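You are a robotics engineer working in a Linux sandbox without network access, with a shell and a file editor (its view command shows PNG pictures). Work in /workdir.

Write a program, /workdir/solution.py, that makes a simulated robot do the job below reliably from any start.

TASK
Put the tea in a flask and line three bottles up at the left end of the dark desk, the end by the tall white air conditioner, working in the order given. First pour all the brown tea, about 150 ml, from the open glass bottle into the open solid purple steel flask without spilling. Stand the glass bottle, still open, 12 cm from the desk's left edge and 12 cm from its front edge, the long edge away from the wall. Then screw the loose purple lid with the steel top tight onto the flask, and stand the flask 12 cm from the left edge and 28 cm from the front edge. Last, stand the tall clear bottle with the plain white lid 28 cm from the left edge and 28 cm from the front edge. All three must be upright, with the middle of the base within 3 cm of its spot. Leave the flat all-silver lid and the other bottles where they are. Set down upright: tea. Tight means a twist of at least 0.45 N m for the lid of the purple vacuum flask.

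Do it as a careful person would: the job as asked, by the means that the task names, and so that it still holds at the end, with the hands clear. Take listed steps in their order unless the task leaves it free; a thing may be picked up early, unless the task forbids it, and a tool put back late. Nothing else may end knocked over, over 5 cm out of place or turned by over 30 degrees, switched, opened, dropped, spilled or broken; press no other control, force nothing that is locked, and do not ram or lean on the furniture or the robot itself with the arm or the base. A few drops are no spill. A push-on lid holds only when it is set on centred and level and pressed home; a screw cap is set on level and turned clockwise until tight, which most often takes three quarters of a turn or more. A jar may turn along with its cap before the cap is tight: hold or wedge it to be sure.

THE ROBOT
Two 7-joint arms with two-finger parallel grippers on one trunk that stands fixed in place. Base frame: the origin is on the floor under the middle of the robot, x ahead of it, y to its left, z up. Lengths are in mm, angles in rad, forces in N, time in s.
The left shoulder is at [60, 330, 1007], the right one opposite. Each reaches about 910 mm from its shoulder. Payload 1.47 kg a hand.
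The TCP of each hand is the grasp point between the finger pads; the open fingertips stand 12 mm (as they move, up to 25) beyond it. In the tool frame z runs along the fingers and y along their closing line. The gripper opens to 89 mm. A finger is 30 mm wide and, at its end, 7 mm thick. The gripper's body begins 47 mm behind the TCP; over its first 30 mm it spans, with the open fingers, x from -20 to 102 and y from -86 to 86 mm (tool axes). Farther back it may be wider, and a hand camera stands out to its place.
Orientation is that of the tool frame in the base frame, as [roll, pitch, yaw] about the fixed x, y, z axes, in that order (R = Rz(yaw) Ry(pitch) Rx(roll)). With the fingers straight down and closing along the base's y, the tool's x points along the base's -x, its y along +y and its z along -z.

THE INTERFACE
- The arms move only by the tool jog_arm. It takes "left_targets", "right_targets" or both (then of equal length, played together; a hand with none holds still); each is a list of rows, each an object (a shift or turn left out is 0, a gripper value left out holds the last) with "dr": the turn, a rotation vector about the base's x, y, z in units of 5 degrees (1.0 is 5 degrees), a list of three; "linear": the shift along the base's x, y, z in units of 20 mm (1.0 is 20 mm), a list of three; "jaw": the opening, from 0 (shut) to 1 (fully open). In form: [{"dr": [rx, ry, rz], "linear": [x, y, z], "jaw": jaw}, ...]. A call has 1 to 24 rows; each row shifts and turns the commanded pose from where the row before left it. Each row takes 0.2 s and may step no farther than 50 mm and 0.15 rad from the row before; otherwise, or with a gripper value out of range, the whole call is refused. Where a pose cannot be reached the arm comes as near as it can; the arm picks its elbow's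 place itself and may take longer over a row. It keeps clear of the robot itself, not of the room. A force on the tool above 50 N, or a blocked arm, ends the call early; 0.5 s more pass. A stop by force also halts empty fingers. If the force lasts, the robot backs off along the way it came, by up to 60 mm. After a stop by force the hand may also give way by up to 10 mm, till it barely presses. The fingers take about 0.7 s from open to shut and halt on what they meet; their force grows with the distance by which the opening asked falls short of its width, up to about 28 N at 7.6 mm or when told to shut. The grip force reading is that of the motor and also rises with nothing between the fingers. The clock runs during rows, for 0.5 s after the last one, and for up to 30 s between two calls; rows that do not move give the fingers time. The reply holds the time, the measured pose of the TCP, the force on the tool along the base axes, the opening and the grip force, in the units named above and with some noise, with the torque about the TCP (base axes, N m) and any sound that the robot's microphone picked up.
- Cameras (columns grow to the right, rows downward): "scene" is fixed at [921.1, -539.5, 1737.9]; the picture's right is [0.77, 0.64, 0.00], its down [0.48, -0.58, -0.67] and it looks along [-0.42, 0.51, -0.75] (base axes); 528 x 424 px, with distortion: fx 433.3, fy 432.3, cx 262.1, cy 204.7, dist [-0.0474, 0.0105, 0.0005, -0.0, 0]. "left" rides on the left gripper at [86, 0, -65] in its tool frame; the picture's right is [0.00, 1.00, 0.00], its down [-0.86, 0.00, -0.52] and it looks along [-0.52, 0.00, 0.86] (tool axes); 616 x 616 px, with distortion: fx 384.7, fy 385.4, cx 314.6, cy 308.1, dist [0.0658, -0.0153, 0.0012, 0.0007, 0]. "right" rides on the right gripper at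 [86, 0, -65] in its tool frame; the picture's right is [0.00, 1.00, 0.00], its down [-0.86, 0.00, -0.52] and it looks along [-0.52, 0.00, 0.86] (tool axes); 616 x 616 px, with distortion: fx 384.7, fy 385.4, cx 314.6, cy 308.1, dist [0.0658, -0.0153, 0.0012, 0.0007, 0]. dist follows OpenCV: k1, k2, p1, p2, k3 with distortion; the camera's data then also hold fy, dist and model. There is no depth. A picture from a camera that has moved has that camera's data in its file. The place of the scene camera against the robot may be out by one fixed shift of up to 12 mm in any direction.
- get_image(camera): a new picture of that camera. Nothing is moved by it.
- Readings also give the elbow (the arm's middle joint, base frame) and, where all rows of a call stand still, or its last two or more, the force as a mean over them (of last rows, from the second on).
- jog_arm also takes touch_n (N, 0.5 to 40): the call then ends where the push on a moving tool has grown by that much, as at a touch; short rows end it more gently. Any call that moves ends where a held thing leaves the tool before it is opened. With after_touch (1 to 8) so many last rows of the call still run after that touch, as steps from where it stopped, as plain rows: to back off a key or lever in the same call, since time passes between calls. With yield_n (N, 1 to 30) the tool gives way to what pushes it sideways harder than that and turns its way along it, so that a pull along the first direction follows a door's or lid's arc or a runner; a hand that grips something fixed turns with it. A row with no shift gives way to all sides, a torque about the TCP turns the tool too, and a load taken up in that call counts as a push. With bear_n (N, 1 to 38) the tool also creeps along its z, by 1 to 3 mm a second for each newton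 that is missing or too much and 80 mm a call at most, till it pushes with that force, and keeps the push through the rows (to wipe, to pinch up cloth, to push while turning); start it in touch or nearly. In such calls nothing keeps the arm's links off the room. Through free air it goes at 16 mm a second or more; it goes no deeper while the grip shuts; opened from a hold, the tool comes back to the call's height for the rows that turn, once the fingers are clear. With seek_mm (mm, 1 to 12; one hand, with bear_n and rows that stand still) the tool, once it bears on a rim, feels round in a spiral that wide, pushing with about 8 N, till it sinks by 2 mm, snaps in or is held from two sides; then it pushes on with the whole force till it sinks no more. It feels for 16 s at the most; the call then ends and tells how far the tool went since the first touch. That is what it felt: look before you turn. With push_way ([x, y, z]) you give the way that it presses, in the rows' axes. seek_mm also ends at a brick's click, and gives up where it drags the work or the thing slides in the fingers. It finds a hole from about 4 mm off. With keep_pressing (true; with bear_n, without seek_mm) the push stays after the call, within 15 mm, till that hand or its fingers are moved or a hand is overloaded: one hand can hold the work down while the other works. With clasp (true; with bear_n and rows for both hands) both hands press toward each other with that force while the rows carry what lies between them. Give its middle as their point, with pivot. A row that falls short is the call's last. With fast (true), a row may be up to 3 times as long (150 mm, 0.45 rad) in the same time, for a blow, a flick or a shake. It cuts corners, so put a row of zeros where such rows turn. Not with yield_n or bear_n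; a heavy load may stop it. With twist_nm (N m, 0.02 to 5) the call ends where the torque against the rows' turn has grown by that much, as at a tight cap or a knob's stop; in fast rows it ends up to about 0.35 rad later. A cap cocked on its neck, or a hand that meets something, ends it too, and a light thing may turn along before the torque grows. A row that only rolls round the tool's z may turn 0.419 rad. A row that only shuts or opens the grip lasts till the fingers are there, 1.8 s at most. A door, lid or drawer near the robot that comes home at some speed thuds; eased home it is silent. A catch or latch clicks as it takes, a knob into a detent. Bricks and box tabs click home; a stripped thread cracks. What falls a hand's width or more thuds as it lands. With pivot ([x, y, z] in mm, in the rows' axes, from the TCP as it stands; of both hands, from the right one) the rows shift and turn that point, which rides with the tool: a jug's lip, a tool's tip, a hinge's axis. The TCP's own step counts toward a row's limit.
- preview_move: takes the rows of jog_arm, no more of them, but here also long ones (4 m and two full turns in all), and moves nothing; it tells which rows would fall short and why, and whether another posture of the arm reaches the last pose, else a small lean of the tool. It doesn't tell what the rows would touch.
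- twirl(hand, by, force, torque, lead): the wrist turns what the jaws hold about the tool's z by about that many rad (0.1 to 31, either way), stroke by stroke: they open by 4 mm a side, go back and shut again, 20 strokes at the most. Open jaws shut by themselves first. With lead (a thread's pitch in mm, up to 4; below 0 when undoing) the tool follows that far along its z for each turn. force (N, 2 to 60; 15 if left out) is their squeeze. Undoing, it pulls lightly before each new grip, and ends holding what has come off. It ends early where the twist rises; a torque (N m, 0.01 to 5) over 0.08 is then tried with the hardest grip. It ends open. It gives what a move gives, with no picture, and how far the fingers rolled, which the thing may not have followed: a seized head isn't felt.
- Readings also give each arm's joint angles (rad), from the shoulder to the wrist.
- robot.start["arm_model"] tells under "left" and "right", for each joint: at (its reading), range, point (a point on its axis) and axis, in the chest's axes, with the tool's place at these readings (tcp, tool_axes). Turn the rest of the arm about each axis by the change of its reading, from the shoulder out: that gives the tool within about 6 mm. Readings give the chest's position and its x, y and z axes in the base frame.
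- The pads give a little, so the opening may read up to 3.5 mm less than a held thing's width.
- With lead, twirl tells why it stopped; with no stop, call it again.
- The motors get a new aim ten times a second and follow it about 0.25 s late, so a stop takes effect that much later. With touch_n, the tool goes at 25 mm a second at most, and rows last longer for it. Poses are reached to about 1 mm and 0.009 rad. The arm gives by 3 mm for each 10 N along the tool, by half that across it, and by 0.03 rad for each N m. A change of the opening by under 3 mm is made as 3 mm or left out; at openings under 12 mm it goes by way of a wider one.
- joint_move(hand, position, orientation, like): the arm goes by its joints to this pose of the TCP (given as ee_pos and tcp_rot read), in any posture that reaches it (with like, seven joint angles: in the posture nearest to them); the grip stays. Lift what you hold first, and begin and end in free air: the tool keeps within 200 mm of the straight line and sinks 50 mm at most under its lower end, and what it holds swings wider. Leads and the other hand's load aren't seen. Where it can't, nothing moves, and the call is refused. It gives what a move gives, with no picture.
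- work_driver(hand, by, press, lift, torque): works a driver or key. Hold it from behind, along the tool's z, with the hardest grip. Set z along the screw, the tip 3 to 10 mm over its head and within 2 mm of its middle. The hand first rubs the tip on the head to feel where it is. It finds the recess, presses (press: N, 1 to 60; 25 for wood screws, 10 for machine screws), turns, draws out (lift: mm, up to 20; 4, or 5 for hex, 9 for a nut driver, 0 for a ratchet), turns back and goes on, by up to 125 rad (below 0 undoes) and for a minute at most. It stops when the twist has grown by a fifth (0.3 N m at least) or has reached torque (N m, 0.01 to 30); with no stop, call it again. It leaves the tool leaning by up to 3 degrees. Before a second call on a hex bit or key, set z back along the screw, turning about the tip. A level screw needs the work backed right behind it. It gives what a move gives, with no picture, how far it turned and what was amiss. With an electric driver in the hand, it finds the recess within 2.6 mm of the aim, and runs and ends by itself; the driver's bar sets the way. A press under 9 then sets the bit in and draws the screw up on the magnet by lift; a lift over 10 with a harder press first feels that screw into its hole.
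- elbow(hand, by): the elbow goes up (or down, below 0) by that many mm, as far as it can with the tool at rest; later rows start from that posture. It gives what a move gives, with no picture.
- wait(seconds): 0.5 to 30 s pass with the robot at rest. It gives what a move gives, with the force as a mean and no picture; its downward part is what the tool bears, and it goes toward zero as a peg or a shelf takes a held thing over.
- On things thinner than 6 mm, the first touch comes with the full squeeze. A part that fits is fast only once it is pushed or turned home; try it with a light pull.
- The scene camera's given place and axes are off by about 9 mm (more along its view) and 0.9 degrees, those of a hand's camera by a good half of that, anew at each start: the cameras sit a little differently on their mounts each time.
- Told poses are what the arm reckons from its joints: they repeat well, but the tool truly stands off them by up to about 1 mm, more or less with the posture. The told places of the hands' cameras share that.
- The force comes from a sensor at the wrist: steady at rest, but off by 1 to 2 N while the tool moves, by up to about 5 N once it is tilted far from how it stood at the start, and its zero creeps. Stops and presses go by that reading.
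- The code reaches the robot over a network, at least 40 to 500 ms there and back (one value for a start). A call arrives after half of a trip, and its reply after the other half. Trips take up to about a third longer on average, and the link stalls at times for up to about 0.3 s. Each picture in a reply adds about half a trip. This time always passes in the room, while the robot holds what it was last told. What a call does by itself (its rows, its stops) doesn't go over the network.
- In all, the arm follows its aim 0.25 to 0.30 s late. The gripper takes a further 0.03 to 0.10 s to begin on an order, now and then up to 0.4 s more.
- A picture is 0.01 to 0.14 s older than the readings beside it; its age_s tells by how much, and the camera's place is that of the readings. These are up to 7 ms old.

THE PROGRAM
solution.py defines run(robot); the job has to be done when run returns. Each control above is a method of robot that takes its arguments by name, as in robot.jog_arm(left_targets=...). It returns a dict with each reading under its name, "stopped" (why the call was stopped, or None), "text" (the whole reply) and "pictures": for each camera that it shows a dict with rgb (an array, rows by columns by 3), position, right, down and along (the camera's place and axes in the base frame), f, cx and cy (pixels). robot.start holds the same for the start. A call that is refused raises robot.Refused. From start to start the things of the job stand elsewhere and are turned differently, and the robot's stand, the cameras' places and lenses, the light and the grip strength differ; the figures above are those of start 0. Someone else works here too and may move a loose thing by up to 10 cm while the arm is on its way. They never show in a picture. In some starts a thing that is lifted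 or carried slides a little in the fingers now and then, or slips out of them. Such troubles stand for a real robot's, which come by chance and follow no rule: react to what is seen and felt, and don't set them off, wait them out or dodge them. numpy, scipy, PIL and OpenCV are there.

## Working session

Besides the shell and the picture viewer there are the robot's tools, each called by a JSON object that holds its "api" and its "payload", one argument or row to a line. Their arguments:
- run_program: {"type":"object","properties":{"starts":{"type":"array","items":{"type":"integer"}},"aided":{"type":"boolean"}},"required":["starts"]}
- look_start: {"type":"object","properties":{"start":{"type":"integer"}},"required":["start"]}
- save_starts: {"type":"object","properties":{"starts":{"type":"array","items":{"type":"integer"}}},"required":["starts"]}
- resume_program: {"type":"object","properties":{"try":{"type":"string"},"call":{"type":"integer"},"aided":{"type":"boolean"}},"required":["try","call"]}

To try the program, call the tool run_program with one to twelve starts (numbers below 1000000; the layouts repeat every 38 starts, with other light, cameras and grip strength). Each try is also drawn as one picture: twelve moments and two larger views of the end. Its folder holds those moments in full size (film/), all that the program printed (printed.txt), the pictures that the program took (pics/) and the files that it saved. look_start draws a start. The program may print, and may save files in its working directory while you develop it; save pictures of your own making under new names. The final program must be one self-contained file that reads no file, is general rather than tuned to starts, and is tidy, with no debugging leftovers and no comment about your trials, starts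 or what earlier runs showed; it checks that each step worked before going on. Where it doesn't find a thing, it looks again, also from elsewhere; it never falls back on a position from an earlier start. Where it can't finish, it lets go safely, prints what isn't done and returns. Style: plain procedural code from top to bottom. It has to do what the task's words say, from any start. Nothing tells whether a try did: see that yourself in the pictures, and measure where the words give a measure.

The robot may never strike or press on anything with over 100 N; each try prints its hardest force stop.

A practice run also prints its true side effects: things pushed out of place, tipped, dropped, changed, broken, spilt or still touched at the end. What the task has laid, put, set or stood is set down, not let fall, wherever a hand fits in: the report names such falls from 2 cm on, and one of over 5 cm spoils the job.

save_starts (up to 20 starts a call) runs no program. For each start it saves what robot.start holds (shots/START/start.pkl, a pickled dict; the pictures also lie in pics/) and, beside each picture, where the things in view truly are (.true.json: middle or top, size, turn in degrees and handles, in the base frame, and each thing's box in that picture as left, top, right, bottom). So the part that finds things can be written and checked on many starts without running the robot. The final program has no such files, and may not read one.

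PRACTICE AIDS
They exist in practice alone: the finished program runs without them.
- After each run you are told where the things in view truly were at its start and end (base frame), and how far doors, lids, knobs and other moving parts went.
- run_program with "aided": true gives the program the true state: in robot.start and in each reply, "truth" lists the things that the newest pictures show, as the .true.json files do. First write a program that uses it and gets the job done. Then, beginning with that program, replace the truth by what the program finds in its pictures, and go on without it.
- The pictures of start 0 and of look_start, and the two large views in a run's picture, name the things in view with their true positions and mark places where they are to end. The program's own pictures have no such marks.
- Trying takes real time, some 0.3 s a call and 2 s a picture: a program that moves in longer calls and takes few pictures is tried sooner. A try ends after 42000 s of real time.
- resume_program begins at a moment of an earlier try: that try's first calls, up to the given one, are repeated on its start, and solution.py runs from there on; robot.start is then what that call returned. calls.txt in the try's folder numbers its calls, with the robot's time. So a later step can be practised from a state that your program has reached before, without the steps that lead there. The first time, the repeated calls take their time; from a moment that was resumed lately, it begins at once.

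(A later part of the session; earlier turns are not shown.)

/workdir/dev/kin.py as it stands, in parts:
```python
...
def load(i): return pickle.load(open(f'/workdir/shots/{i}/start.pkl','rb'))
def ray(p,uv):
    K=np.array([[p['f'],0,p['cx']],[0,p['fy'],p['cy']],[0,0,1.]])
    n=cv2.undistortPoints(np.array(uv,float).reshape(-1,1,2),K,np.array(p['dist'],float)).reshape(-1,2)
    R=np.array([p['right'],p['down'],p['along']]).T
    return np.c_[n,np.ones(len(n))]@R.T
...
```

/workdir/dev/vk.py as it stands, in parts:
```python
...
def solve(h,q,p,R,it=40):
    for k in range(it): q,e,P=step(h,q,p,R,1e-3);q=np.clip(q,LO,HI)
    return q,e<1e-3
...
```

View /workdir/dev/z.png

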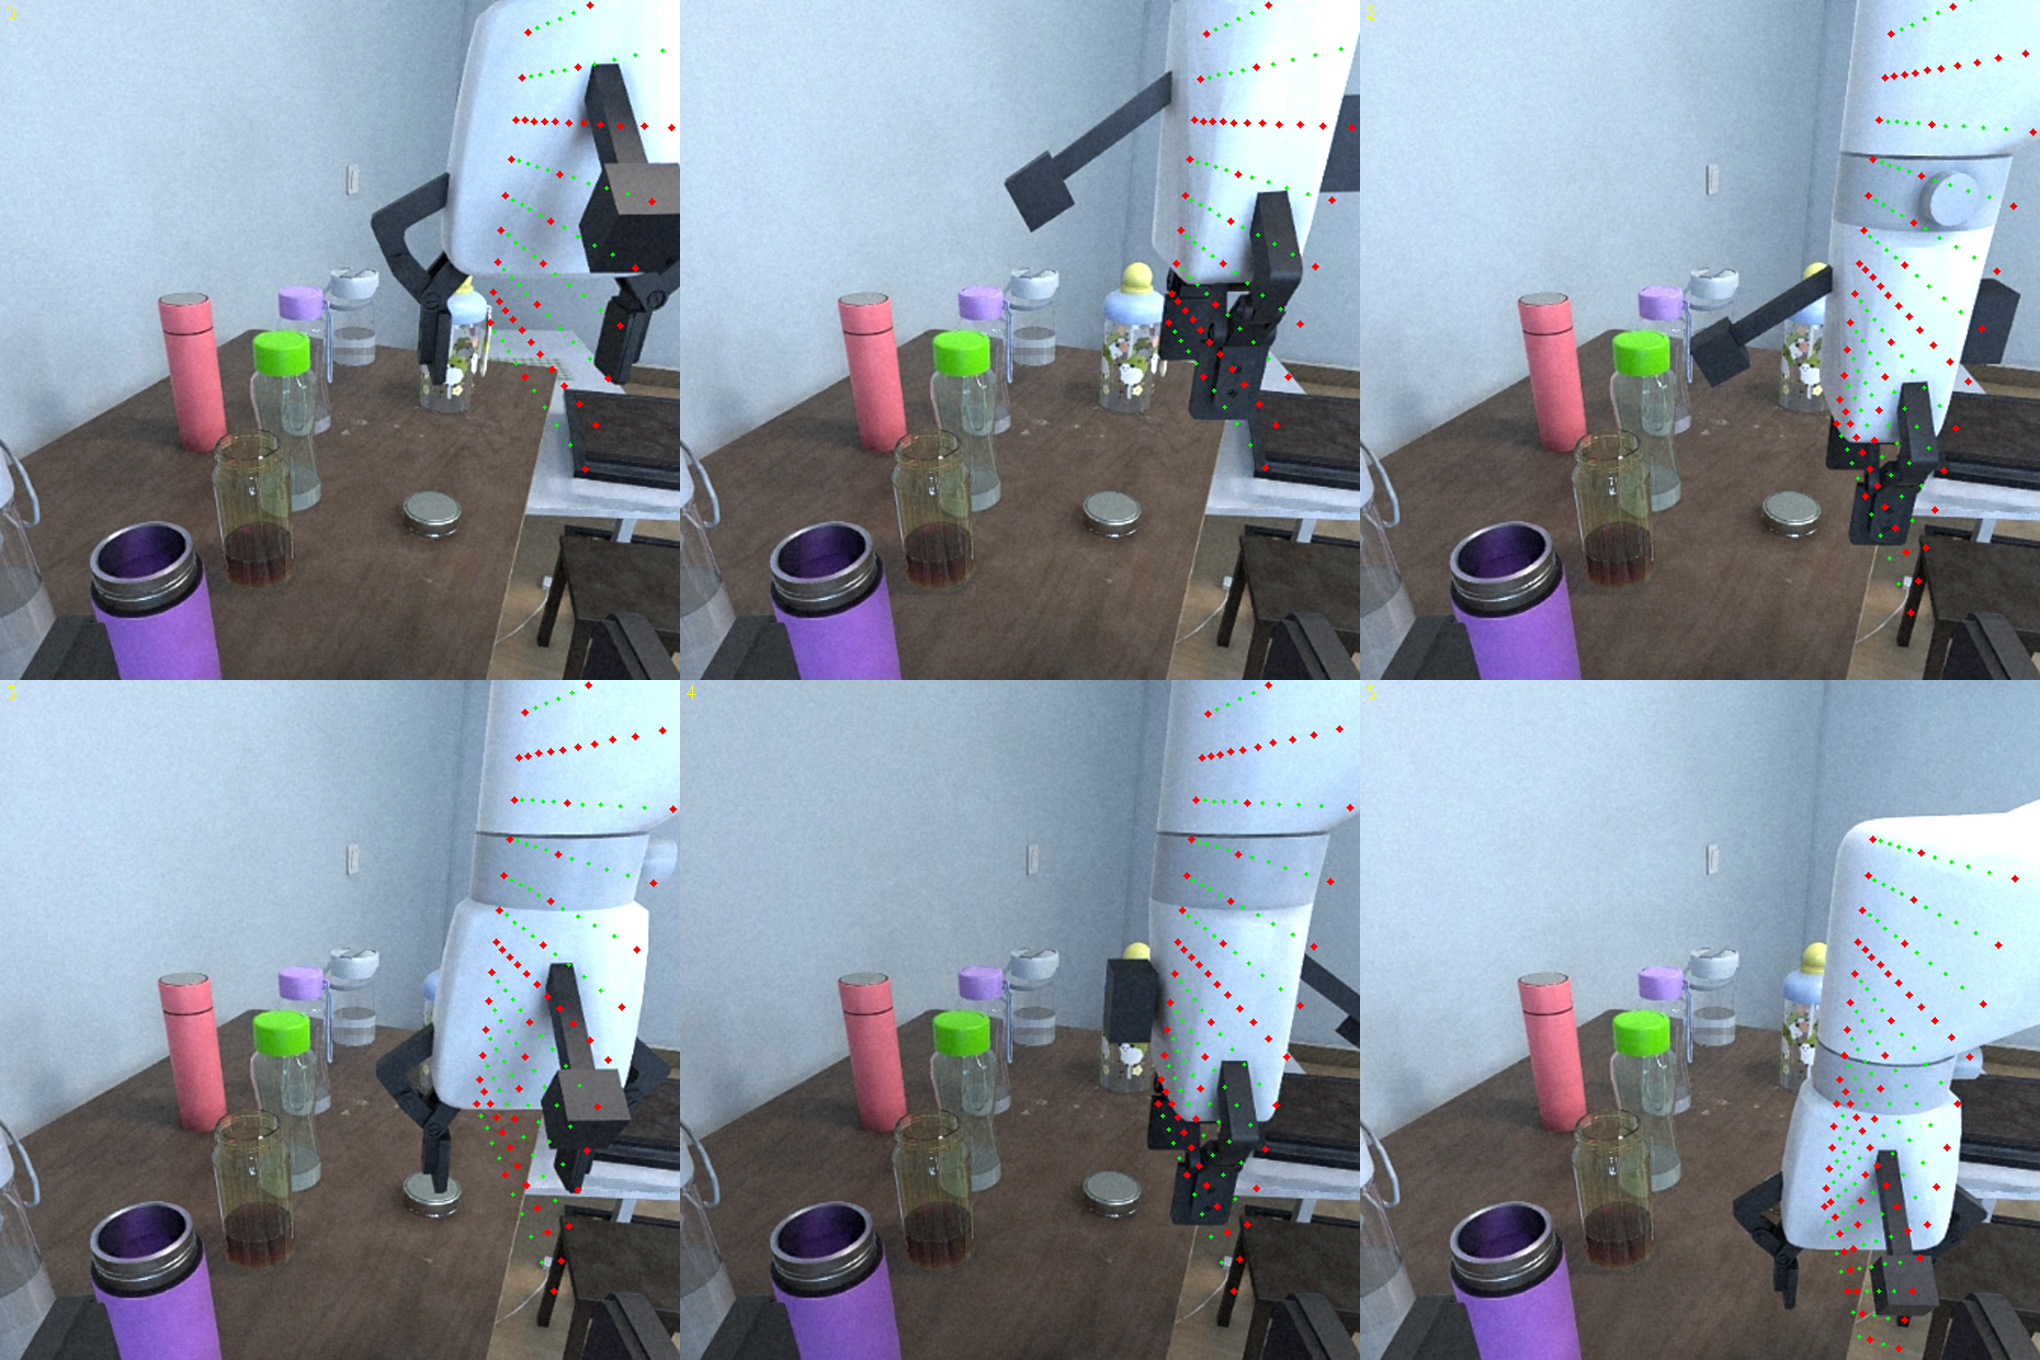

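```bash
cd /workdir/dev; cat > g2.py <<'E'
import pickle,numpy as np
from kin import ray
from scipy.spatial.transform import Rotation as Rot
np.set_printoptions(precision=0,suppress=True)
SH={t:r for t,c,r in pickle.load(open('/workdir/runs/005_start0/shots.pkl','rb'))}
def bp(tag,pts,ax,off=0):
    r=SH[tag];p=r['pictures']['left'];R=Rot.from_euler('xyz',r['right_tcp_rot']).as_matrix();t=np.array(r['right_ee_pos'])
    uv=np.array(pts)/1.511+[80,0];d=ray(p,uv)@R;o=(p['position']-t)@R
    print(tag,'cam',o);print(o+d*((off-o[ax])/d[:,ax])[:,None])
bp('e',[(330,349),(371,317),(389,353),(352,387),(623,279),(659,292),(641,362),(601,362),(480,155),(650,158),(470,270)],1)
bp('d',[(325,185),(373,151),(394,196),(352,231),(490,75)],1)
bp('g',[(425,280),(473,280),(425,362),(470,362)],1)
bp('b',[(372,218),(397,275),(420,362),(440,384),(447,175),(446,250),(470,272),(480,10),(410,290),(418,320)],0)
bp('f',[(375,390),(397,432),(428,490),(443,510),(435,420),(470,222),(647,230)],0)
bp('h',[(465,155),(500,140),(680,122),(680,345),(600,372),(458,362)],0)
E
python3 g2.py
```

```text
e cam [  95. -307. -187.]
[[ 109.    0.  -75.]
 [  87.    0.  -93.]
 [  77.    0.  -73.]
 [  97.    0.  -53.]
 [ -41.    0. -113.]
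 [ -60.    0. -106.]
 [ -61.    0.  -69.]
 [ -40.    0.  -69.]
 [  39.    0. -168.]
 [ -39.    0. -166.]
 [  37.    0. -118.]]
d cam [  96. -308. -105.]
[[ 109.    0.  -76.]
 [  86.    0.  -90.]
 [  76.    0.  -71.]
 [  96.    0.  -56.]
 [  36.    0. -118.]]
g cam [ -94.  308. -185.]
[[ -59.    0. -113.]
 [ -34.    0. -112.]
 [ -56.    0.  -68.]
 [ -31.    0.  -68.]]
b cam [ 307.   95. -106.]
[[   0.   87.  -62.]
 [   0.   73.  -35.]
 [   0.   59.   12.]
 [   0.   46.   25.]
 [   0.   52.  -80.]
 [   0.   49.  -47.]
 [   0.   36.  -36.]
 [   0.   44. -139.]
 [   0.   66.  -27.]
 [   0.   61.  -12.]]
f cam [ 306.   97. -187.]
[[   0.   83.  -52.]
 [   0.   70.  -25.]
 [   0.   49.   16.]
 [   0.   38.   32.]
 [   0.   48.  -33.]
 [   0.   38. -140.]
 [   0.  -48. -135.]]
h cam [ 308.   96. -284.]
[[   0.   45. -267.]
 [   0.   30. -273.]
 [   0.  -48. -279.]
 [   0.  -79. -177.]
 [   0.  -41. -162.]
 [   0.   38. -168.]]
```

```bash
cd /workdir; cat > dev/a1.py <<'E'
import numpy as np, cv2, pickle, time, warnings
from scipy.spatial.transform import Rotation
np.set_printoptions(precision=2,suppress=True,linewidth=200)
warnings.filterwarnings('ignore')
UP=np.array([0,0,1.])
S={}
SIZE={'jar':(39,162),'flask':(35,204),'lid':(35,36),'clear':(48,228),'green':(42,219)}
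HAND_BALLS=np.array([(0,53,5,15),(0,-53,5,15),(0,58,-25,15),(0,-58,-25,15),(0,72,-55,16),(0,-72,-55,16),
  (0,25,-70,28),(0,-25,-70,28),(0,15,-115,38),(0,-15,-115,38),(92,0,-73,20),(-45,0,-80,18),(-45,0,-103,18),
  (0,0,-165,42),(0,0,-210,46),(0,0,-250,46)],float)
ARM_RADII=np.array([50,45,42,50,55,65,55,55.])
RADII=np.r_[HAND_BALLS[:,3],ARM_RADII]
def turn(axis,angle):
    return Rotation.from_rotvec(np.asarray(axis,float)*np.asarray(angle,float)[...,None]).as_matrix()
def heading(yaw):
    return np.stack([np.cos(yaw),np.sin(yaw),np.zeros_like(yaw)],-1)
def aim(yaw,pitch):
    return turn(UP,yaw)@turn([0,1,0],pitch)@np.array([[0,0,1.],[0,-1,0],[1,0,0]])
def apply(R,v): return (R@np.asarray(v,float)[...,None])[...,0]
def between(A,B):
    D=B@np.swapaxes(A,-1,-2);return Rotation.from_matrix(D).as_rotvec()
def forward(hand,q):
    m=S['robot'].start['arm_model'][hand] if 'model' not in S else S['model'][hand]
    R=np.tile(np.array(S['r']['chest axes']).T,(len(q),1,1));t=np.array(S['r']['chest position']);P=[];A=[]
    for i in range(7):
        p=np.array(m['point'][i]);a=np.array(m['axis'][i]);a=a/np.linalg.norm(a)
        P.append(R@p+t);A.append(R@a)
        K=np.cross(np.eye(3),a);d=(q[:,i]-m['at'][i])[:,None,None]
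        R=R@(np.eye(3)+np.sin(d)*K+(1-np.cos(d))*(K@K));t=P[-1]-R@p
    return R@np.array(m['tcp'])+t,R@np.array(m['tool_axes']).T,np.stack(P,1),np.stack(A,1)
def ik_step(hand,q,p,R,damp):
    t,T,P,A=forward(hand,q)
    e=np.c_[(p-t)/300,between(T,R)]
    J=np.concatenate([np.cross(A,t[:,None]-P)/300,A],2)
    dq=apply(J,np.linalg.solve(J.transpose(0,2,1)@J+damp*np.eye(6),e[...,None])[...,0])
    return q+dq/np.maximum(1,2*np.abs(dq).max(1))[:,None]
def balls(hand,q):
    t,T,P,A=forward(hand,q)
    el,w=P[:,3],P[:,4];f=A[:,4]*np.sign(((w-el)*A[:,4]).sum(1))[:,None]
    arm=np.stack([w,w-55*A[:,5],w-90*f-55*A[:,5],w-170*f,w-260*f,el,el+50*A[:,3],el-50*A[:,3]],1)
    return t,T,np.concatenate([t[:,None]+HAND_BALLS[:,:3]@T.transpose(0,2,1),arm],1)
def obstacles(hand,skip):
    rows=[(*p[:2],0,S['desk']+SIZE[n][1],SIZE[n][0],0) for n,p in S['at'].items() if n not in skip]
    rows+=[(0,0,0,2000,35,0),(60,330,0,1050,65,0),(60,-330,0,1050,65,0)]
    if 'arm' not in skip:
        other='left' if hand=='right' else 'right'
        rows+=[(*c,c[2],0,r+10) for c,r in zip(balls(other,np.array([S['r'][other+'_joint angles']]))[2][0],RADII)]
    return np.array(rows)
def room(hand,q,p,R,obs):
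    lo,hi=np.array(S['model'][hand]['range']).T
    t,T,B=balls(hand,q)
    dr=np.maximum(np.linalg.norm(B[:,:,None,:2]-obs[:,:2],axis=3)-obs[:,4],0)
    dz=np.maximum(np.maximum(obs[:,2]-B[:,:,None,2],B[:,:,None,2]-obs[:,3]),0)
    gap=(np.hypot(dr,dz)-obs[:,5]-RADII[:,None]).min((1,2))
    desk=(np.hypot(np.maximum(B[:,13:,2]-S['desk'],0),np.maximum(S['corner'][0]-B[:,13:,0],0))-RADII[13:]).min(1)
    joints=100*np.minimum(q-lo,hi-q).min(1)
    stretch=(q[:,3]-.55)*100
    miss=np.linalg.norm(t-p,axis=1)+300*np.linalg.norm(between(T,R),axis=1)
    return np.where(miss>12,-99,np.min([gap,desk,joints,stretch],0))
def plan(hand,make,ranges,skip=(),here=False,n=600):
    t0=time.time()
    rng=np.random.default_rng(0)
    lo,hi=np.array(S['model'][hand]['range']).T
    c=rng.uniform(*np.array(ranges,float).T,(n,len(ranges)))
    way=[(np.broadcast_to(p,(n,3)),np.broadcast_to(R,(n,3,3))) for p,R in make(*c.T)]
    if here:
        q=np.tile(S['r'][hand+'_joint angles'],(n,1));p,R=pose(hand);way.insert(0,(np.tile(p,(n,1)),np.tile(R,(n,1,1))))
    else:
        q=rng.uniform([-1.8,-1.2,-1.8,1,-3,-1.5,-3],[1.8,1.2,1.8,2.8,3,2.5,3],(n,7))
        for _ in range(25): q=np.clip(ik_step(hand,q,*way[0],1e-3),lo+.1,hi-.1)
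    obs=obstacles(hand,skip);start=q.copy();live=np.arange(n)
    worst=room(hand,q,*way[0],obs) if not here else np.full(n,99.);total=np.zeros(n);count=0
    for (p0,R0),(p1,R1) in zip(way,way[1:]):
        keep=worst>min(0,worst.max()-10);live,q,worst,total=live[keep],q[keep],worst[keep],total[keep]
        d=p1[live]-p0[live];w=between(R0[live],R1[live])
        steps=int(max(np.linalg.norm(d,axis=1).max()/30,np.linalg.norm(w,axis=1).max()/.12))+1
        for k in np.arange(1,steps+1)/steps:
            p,R=p0[live]+k*d,turn(w,k)@R0[live]
            q=ik_step(hand,ik_step(hand,q,p,R,1e-4),p,R,1e-4)
            r=room(hand,q,p,R,obs);worst=np.minimum(worst,r);total+=np.minimum(r,60);count+=1
    b=np.argmax(np.minimum(worst,35)+.3*total/max(count,1))
    print('plan',hand,'room %.0f'%worst[b],'choice',c[live[b]],'q',start[live[b]],'ok',(worst>10).sum(),'%.1fs'%(time.time()-t0))
    return c[live[b]],start[live[b]],worst[b]
def pose(h):
    r=S['r'];return np.array(r[h+'_ee_pos']),Rotation.from_euler('xyz',r[h+'_tcp_rot']).as_matrix()
LAST={}
def note(r,h,tag=''):
    S['r']={**S['r'],**r};r=S['r']
    extra=[l for l in r['text'].split('\n') if not l.startswith(('time','left_','right_','chest','left joints','right joints'))]
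    print(tag,h[0],'t',r['time'],'p',r[h+'_ee_pos'],'q',np.array(r[h+'_joint angles']),'F',r[h+'_force'],'T',r[h+'_torque'],'w',r[h+'_gripper_width'],r[h+'_grasp_force'],'STOP '+r['stopped'] if r['stopped'] else '',*extra)
    watch()
    return r
NAMES={'yellow glass tea bottle':'jar','purple vacuum flask':'flask','lid of the purple vacuum flask':'lid','clear bottle with the white lid':'clear','green water bottle':'green'}
def watch():
    p,R=pose('right');pl,Rl=pose('left')
    for t in S['r'].get('truth',[]):
        if t['name'] in NAMES:
            n=NAMES[t['name']];c=np.array(t['centre'])
            if n in LAST and np.abs(c-LAST[n]).max()>1.5:
                print('      moved',n,c,'tilt',t['tilt'],'yaw',t['yaw'],'in R',((c-p)@R).round(1) if np.linalg.norm(c-p)<150 else '','in L',((c-pl)@Rl).round(1) if np.linalg.norm(c-pl)<150 else '')
            LAST[n]=c
def go(h,poses,step=30,rot=.1,jaw=None,tag='',**kw):
    p0,R0=pose(h);rows=[]
    for p,R in poses:
        d=p-p0;w=between(R0,R)
        n=int(max(np.linalg.norm(d)/step,np.linalg.norm(w)/rot))+1
        row={'linear':(d/n/20).tolist(),'dr':(np.degrees(w)/n/5).tolist()}
        if jaw is not None: row['jaw']=jaw
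        rows+=[row]*n;p0,R0=p,R
    for i in range(0,len(rows),24):
        r=note(S['robot'].jog_arm(**{h+'_targets':rows[i:i+24]},**kw),h,tag)
        if r['stopped']: return r['stopped']
    e=np.linalg.norm(pose(h)[0]-p0)
    if e>3: print('SHORT',e)
def swing(h,p,R,like,tag=''):
    return note(S['robot'].joint_move(hand=h,position=p.tolist(),orientation=Rotation.from_matrix(R).as_euler('xyz').tolist(),like=like.tolist()),h,'J '+tag)
def grip(h,jaw):
    return note(S['robot'].jog_arm(**{h+'_targets':[{'jaw':jaw}]}),h,'grip')
def wait(h,s,tag='wait'): return note(S['robot'].wait(seconds=s),h,tag)
SH=[]
def pic(c,tag=''):
    r=S['robot'].get_image(camera=c);S['r']={**S['r'],**r};watch()
    SH.append((tag,c,S['r']));pickle.dump(SH,open('shots.pkl','wb'))
def find(n):
    if n in LAST: S['at'][n]=np.r_[LAST[n][:2],S['desk']]
    return S['at'][n]
def bearing(h,p):
    return np.arctan2(p[1]-(330 if h=='left' else -330),p[0]-60)
JH,JP,JS=95,.26,7
def take_way(p,h,short,yaw,pitch):
    g=p+h*UP-short*heading(yaw);R=aim(yaw,pitch)
    return [(g-70*heading(yaw)+(S['desk']+330-g[...,2:])*UP,aim(yaw,pitch+.5)),(g-65*heading(yaw)+50*UP,R),(g-65*heading(yaw),R),(g,R),(g+15*UP,R)]
def put_way(p,h,short,yaw,pitch):
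    return take_way(p,h,short,yaw,pitch)[::-1]
def pour_pose(flask,yaw,tilt):
    left=heading(yaw+np.pi/2);T=turn(-heading(yaw),tilt+0*yaw)
    lip=(162-JH)*UP+30*left+JS*heading(yaw)
    early=max(0,1.25-tilt)
    return flask+(204+14+10*early)*UP-(8+55*early)*left-apply(T,lip),T@aim(yaw,JP)
def over(p,yaw,pitch,z):
    return p*[1,1,0]+(S['desk']+z)*UP,aim(yaw,pitch)
def approach(h,n,way_of,tag):
    while True:
        w=way_of(find(n));go(h,w[1:2],tag=tag);pic(h,tag+'1');p=S['at'][n]
        if np.linalg.norm(find(n)-p)>8: print('REPLAN');return False
        w=way_of(find(n));go(h,w[2:3],tag=tag);pic(h,tag+'2');p=S['at'][n]
        if np.linalg.norm(find(n)-p)>8: print('REPLAN');return False
        w=way_of(find(n));go(h,w[3:4],step=10,tag=tag,touch_n=6);pic(h,tag+'3');p=S['at'][n]
        if np.linalg.norm(find(n)-p)>8: print('REPLAN');go(h,w[2:3]);return False
        grip(h,0);return True
def rise(h):
    p,R=pose(h);go(h,[(np.r_[p[:2],max(p[2],S['desk']+330)],R)])
def run(robot):
    S.update(robot=robot,r=robot.start,model=robot.start['arm_model'],desk=875,at={})
    watch()
    c=np.r_[LAST['clear'][:2],875];S['corner']=c+[-407,450,0]
    S['at']['lid']=c+[-330,-30,0];S['at']['green']=c+[-110,-339,0]
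    for n in ('jar','flask','clear'): find(n)
    g1,g2,g3=[S['corner']+[u,-v,0] for u,v in ((120,120),(280,120),(280,280))]
    go('left',[(np.array([330,330,1350.]),pose('left')[1])])
    while True:
        def tea(yg,yp,yq):
            f=S['at']['flask']
            return take_way(S['at']['jar'],JH,JS,yg,JP)+[pour_pose(f,yp,t) for t in (0,.6,1.25,1.7,2.2,1.7,1.25,.6)]+[over(f-130*heading(yp+np.pi/2),yp,JP,240+JH),over(g1,yq,JP,240+JH)]+put_way(g1,JH,JS,yq,JP)
        b=bearing('right',g1)
        (yg,yp,yq),q,_=plan('right',tea,[(-.8,.8),(-.3,1.),(b-.7,b+.5)],skip=('jar','flask'),n=2000)
        swing('right',*tea(yg,yp,yq)[0],q);pic('right','hover')
        if approach('right','jar',lambda p:take_way(p,JH,JS,yg,JP),'jar'): break
        rise('right')
    wait('right',.5)
    go('right',tea(yg,yp,yq)[4:5],step=8);wait('right',.6);pic('right','held')
    pic('scene');f=find('flask')
    go('right',[pour_pose(f,yp,0)],step=20)
    pic('scene');f=find('flask')
    go('right',[pour_pose(f,yp,t) for t in np.arange(.1,1.26,.1)],step=15,rot=.11);wait('right',.6);pic('right','p');pic('scene')
    for a in np.arange(1.2,2.2,.2):
        go('right',[pour_pose(f,yp,t) for t in np.arange(a+.02,a+.21,.02)],tag='pour %.1f'%(a+.2));wait('right',1);pic('right','p')
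    pic('scene')
    go('right',[pour_pose(f,yp,t) for t in np.arange(2.1,.5,-.1)],step=15,rot=.11)
    w=tea(yg,yp,yq)
    go('right',w[13:16]);wait('right',.6)
    go('right',[(w[16][0]-10*UP,w[16][1])],step=2,touch_n=4,tag='set');wait('right',.6)
    grip('right',1);p,R=pose('right');go('right',w[17:]);pic('right','put');find('jar')
    # lid
    f=find('flask');S['at'].pop('flask')
    d=f-[60,-330,875];spot=f-d*max(0,1-540/np.linalg.norm(d))
    S['at']['flask']=spot
    def lidway(y1,y2):
        l=S['at']['lid']
        return [over(l,y1,np.pi/2,330),over(l,y1,np.pi/2,150),over(l,y1,np.pi/2,90),over(l,y1,np.pi/2,24),over(l,y1,np.pi/2,40),over(l,y1,np.pi/2,250),over(spot,y2,np.pi/2,250),over(spot,y2,np.pi/2,205),over(spot,y2-1.6,np.pi/2,205)]
    (y1,y2),q,_=plan('right',lidway,[(-3,3),(-2,3)],skip=('lid','flask'))
    S['at']['flask']=f
    swing('right',*lidway(y1,y2)[0],q);pic('right','lid0')
    FH=78
    while True:
        def flaskway(ya,yb):
            return take_way(S['at']['flask'],FH,6,ya,0)+put_way(spot,FH,6,ya,0)[:2]+put_way(spot,FH,6,ya,0)[:1]+put_way(g2,FH,6,yb,0)
        (ya,yb),q,_=plan('left',flaskway,[(-1.7,-.2),(-1.9,-.6)],skip=('flask','arm'),n=1500)
        swing('left',*flaskway(ya,yb)[0],q);pic('left','hover')
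        if approach('left','flask',lambda p:take_way(p,FH,6,ya,0),'flask'): break
        rise('left')
    w=flaskway(ya,yb)
    go('left',w[4:6],step=10);go('left',[(w[6][0]-10*UP,w[6][1])],step=2,touch_n=4,tag='set');wait('left',.6);pic('right','spot')
    spot=find('flask')
    while not approach('right','lid',lambda p:lidway(y1,y2),'lid'): rise('right')
    w=lidway(y1,y2)
    go('right',w[4:7]);pic('right','overflask');pic('left','overflask');wait('right',.6)
    go('right',[(w[7][0]-25*UP,w[7][1])],step=2,touch_n=4,tag='seat');wait('right',.6);pic('scene')
    note(robot.jog_arm(right_targets=[{}]*5,bear_n=8),'right','bear');pic('scene')
    for k in range(3):
        r=note(robot.twirl(hand='right',by=6.,force=25,torque=.7,lead=3),'right','twirl');pic('scene')
        print(r['text'][-300:])
    grip('right',1);rise('right');pic('right','done')
    while True:
        def clearway(ya,yb):
            return take_way(S['at']['clear'],85,6,ya,0)+put_way(g3,85,6,yb,0)
        p,R=pose('right');go('right',[(np.array([400,-330,1250.]),R)])
        if 'did' not in S:
            w=flaskway(ya,yb);go('left',w[7:9],step=15);go('left',[(w[9][0]-10*UP,w[9][1])],step=2,touch_n=4,tag='set');wait('left',.6)
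            grip('left',1);go('left',w[10:]);pic('left','put');find('flask');S['did']=1
        (ya,yb),q,_=plan('right',clearway,[(-.3,.9),(0,1.2)],skip=('clear','lid'),n=1500)
        swing('right',*clearway(ya,yb)[0],q);pic('right','hover')
        if approach('right','clear',lambda p:take_way(p,85,6,ya,0),'clear'): break
        rise('right')
    w=clearway(ya,yb);go('right',w[4:6],step=15);go('right',[(w[6][0]-10*UP,w[6][1])],step=2,touch_n=4,tag='set');wait('right',.6)
    grip('right',1);go('right',w[7:]);pic('right','put');pic('scene')
E
cp dev/a1.py solution.py
```

```text
(no output)
```

{"api": "run_program", "payload": {
  "starts": [0],
  "aided": true
}}

```text
start 0: the program ran to its end; ended at 251 s after 113 calls; force stops 0; side effects: purple flask tipped; white bottle tipped; white bottle was dropped, not set down; white bottle/cap was dropped, not set down; picture: runs/006_start0/film.png
truly, at the start (base frame, mm): yellow glass tea bottle middle [654.0, -338.0, 956.0], turned 101.0 degrees; purple vacuum flask middle [603.0, -128.0, 977.0], turned 20.0 degrees; desk top [746.0, -400.0, 875.0], turned -90.0 degrees; clear bottle with the white lid middle [800.0, -150.0, 976.0], turned -90.0 degrees
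truly, at the end (base frame, mm): yellow glass tea bottle middle [513.0, 181.0, 956.0], turned 160.0 degrees; purple vacuum flask middle [418.0, -156.0, 909.0], turned 84.0 degrees; desk top [746.0, -400.0, 875.0], turned -90.0 degrees; clear bottle with the white lid middle [721.0, 21.0, 915.0], turned 29.0 degrees; lid of the clear bottle with the white lid middle [685.0, 90.0, 919.0], turned 29.0 degrees; loop of the white bottle middle [722.0, 97.0, 938.0]; lid of the purple vacuum flask middle [319.0, -145.0, 907.0], turned 84.0 degrees; catch button of the pink jug middle [945.0, 0.0, 1034.0], slid to -0.0 (shut 0.0, open 3.0); stiff handle of the pink jug middle [958.0, 0.0, 995.0], turned to -30.9 degrees (shut -30.0, open 90.0); flip cover of the pink jug middle [999.0, 0.0, 1069.0], turned to 0.2 degrees (shut 0.0, open 125.0); lid of the pink straw jug middle [999.0, 0.0, 979.0], turned -90.0 degrees; pink straw jug middle [1000.0, 0.0, 952.0], turned -90.0 degrees; stiff carrying ring of the black bottle middle [971.0, 180.0, 1060.0], turned to -14.5 degrees (shut -14.0, open 90.0); tether of the spout cap middle [1004.0, 157.0, 1097.0]; green water bottle middle [689.0, -484.0, 981.0], turned -82.0 degrees; lid of the big smoke-black sports bottle middle [1010.0, 180.0, 1085.0], turned -90.0 degrees
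truly, parts that move: catch button of the pink jug slides from 0 (shut) to 3 (open) mm: -0 at the start, -0 to -0 on the way, -0 at the end; stiff handle of the pink jug turns from -30 (shut) to 90 (open) degrees: -30.9 at the start, -30.9 to -30.9 on the way, -30.9 at the end; flip cover of the pink jug turns from 0 (shut) to 125 (open) degrees: 0.2 at the start, 0.2 to 0.2 on the way, 0.2 at the end; stiff carrying ring of the black bottle turns from -14 (shut) to 90 (open) degrees: -14.5 at the start, -14.5 to -14.5 on the way, -14.5 at the end
. -168.  980.] tilt 6 yaw 53.0 in R  in L [ 1.1 97.9 31.2]
      moved clear [709. -38. 982.] tilt 3 yaw -74.0 in R [14.8  0.1  5.7] in L [   3.1 -100.    55. ]
      moved lid [ 550. -160. 1079.] tilt 6 yaw 103.0 in R  in L [100.2  97.5  21.1]
set r t 245.2 p [706.3, -43.6, 967.7] q [-0.77  1.44  1.49  1.81  0.55  0.15 -2.  ] F [1.3, -0.6, -4.5] T [-0.01, 0.02, 0.14] w 77.7 27.7 STOP stopped in row 3 (right hand): the force on the tool changed by as much as was asked (hand on the other arm); the commanded pose now lies on the row's line, as far along as the tool got the left forearm leant on something, up to 12 N hardest press of base, trunk or arm so far: 54 N stops so far: 7 stopped in row 3 (right hand): the force on the tool changed by as much as was asked (hand on the other arm); the commanded pose now lies on the row's line, as far along as the tool got
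      moved lid [ 552. -160. 1079.] tilt 6 yaw 102.0 in R  in L [99.2 96.5 23.3]
wait r t 246.5 p [706.5, -44.1, 968.7] q [-0.77  1.44  1.49  1.81  0.55  0.15 -2.  ] F [1.5, -1.0, -5.0] T [0.0, -0.02, 0.21] w 77.7 27.8  the left forearm leant on something, up to 6 N hardest press of base, trunk or arm so far: 54 N stops so far: 7
grip r t 247.6 p [707.3, -44.6, 970.7] q [-0.77  1.43  1.49  1.81  0.55  0.15 -2.  ] F [2.2, -1.2, 1.1] T [0.0, 0.07, 0.09] w 88.5 0.1  the left forearm leant on something, up to 7 N hardest press of base, trunk or arm so far: 54 N stops so far: 7
      moved flask [ 560. -169.  979.] tilt 5 yaw 51.0 in R  in L [-0.3 97.  34.2]
      moved clear [705. -42. 976.] tilt 0 yaw -74.0 in R [ 5.3 -3.3  1.3] in L [ -2.7 -94.6  55.5]
      moved lid [ 555. -162. 1079.] tilt 5 yaw 101.0 in R  in L [99.8 95.7 27.1]
 r t 250.2 p [639.6, -42.6, 1102.1] q [-0.95  0.88  1.61  1.99  0.68  0.21 -1.65] F [-0.8, -0.9, 3.0] T [-0.2, 0.06, -0.08] w 88.9 0.0 STOP stopped in row 10 (left hand): the arm was blocked; the commanded pose is now the measured one the left forearm leant on something, up to 19 N heard: thud, thud hardest press of base, trunk or arm so far: 54 N stops so far: 8 stopped in row 10 (left hand): the arm was blocked; the commanded pose is now the measured one
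      moved flask [ 418. -156.  909.] tilt 91 yaw 84.0 in R  in L 
      moved clear [783.  56. 917.] tilt 88 yaw 31.0 in R  in L 
      moved lid [ 319. -145.  907.] tilt 91 yaw 84.0 in R  in L 
      moved clear [785.  57. 917.] tilt 88 yaw 32.0 in R  in L 
      moved clear [739.  32. 915.] tilt 89 yaw 30.0 in R  in L
```

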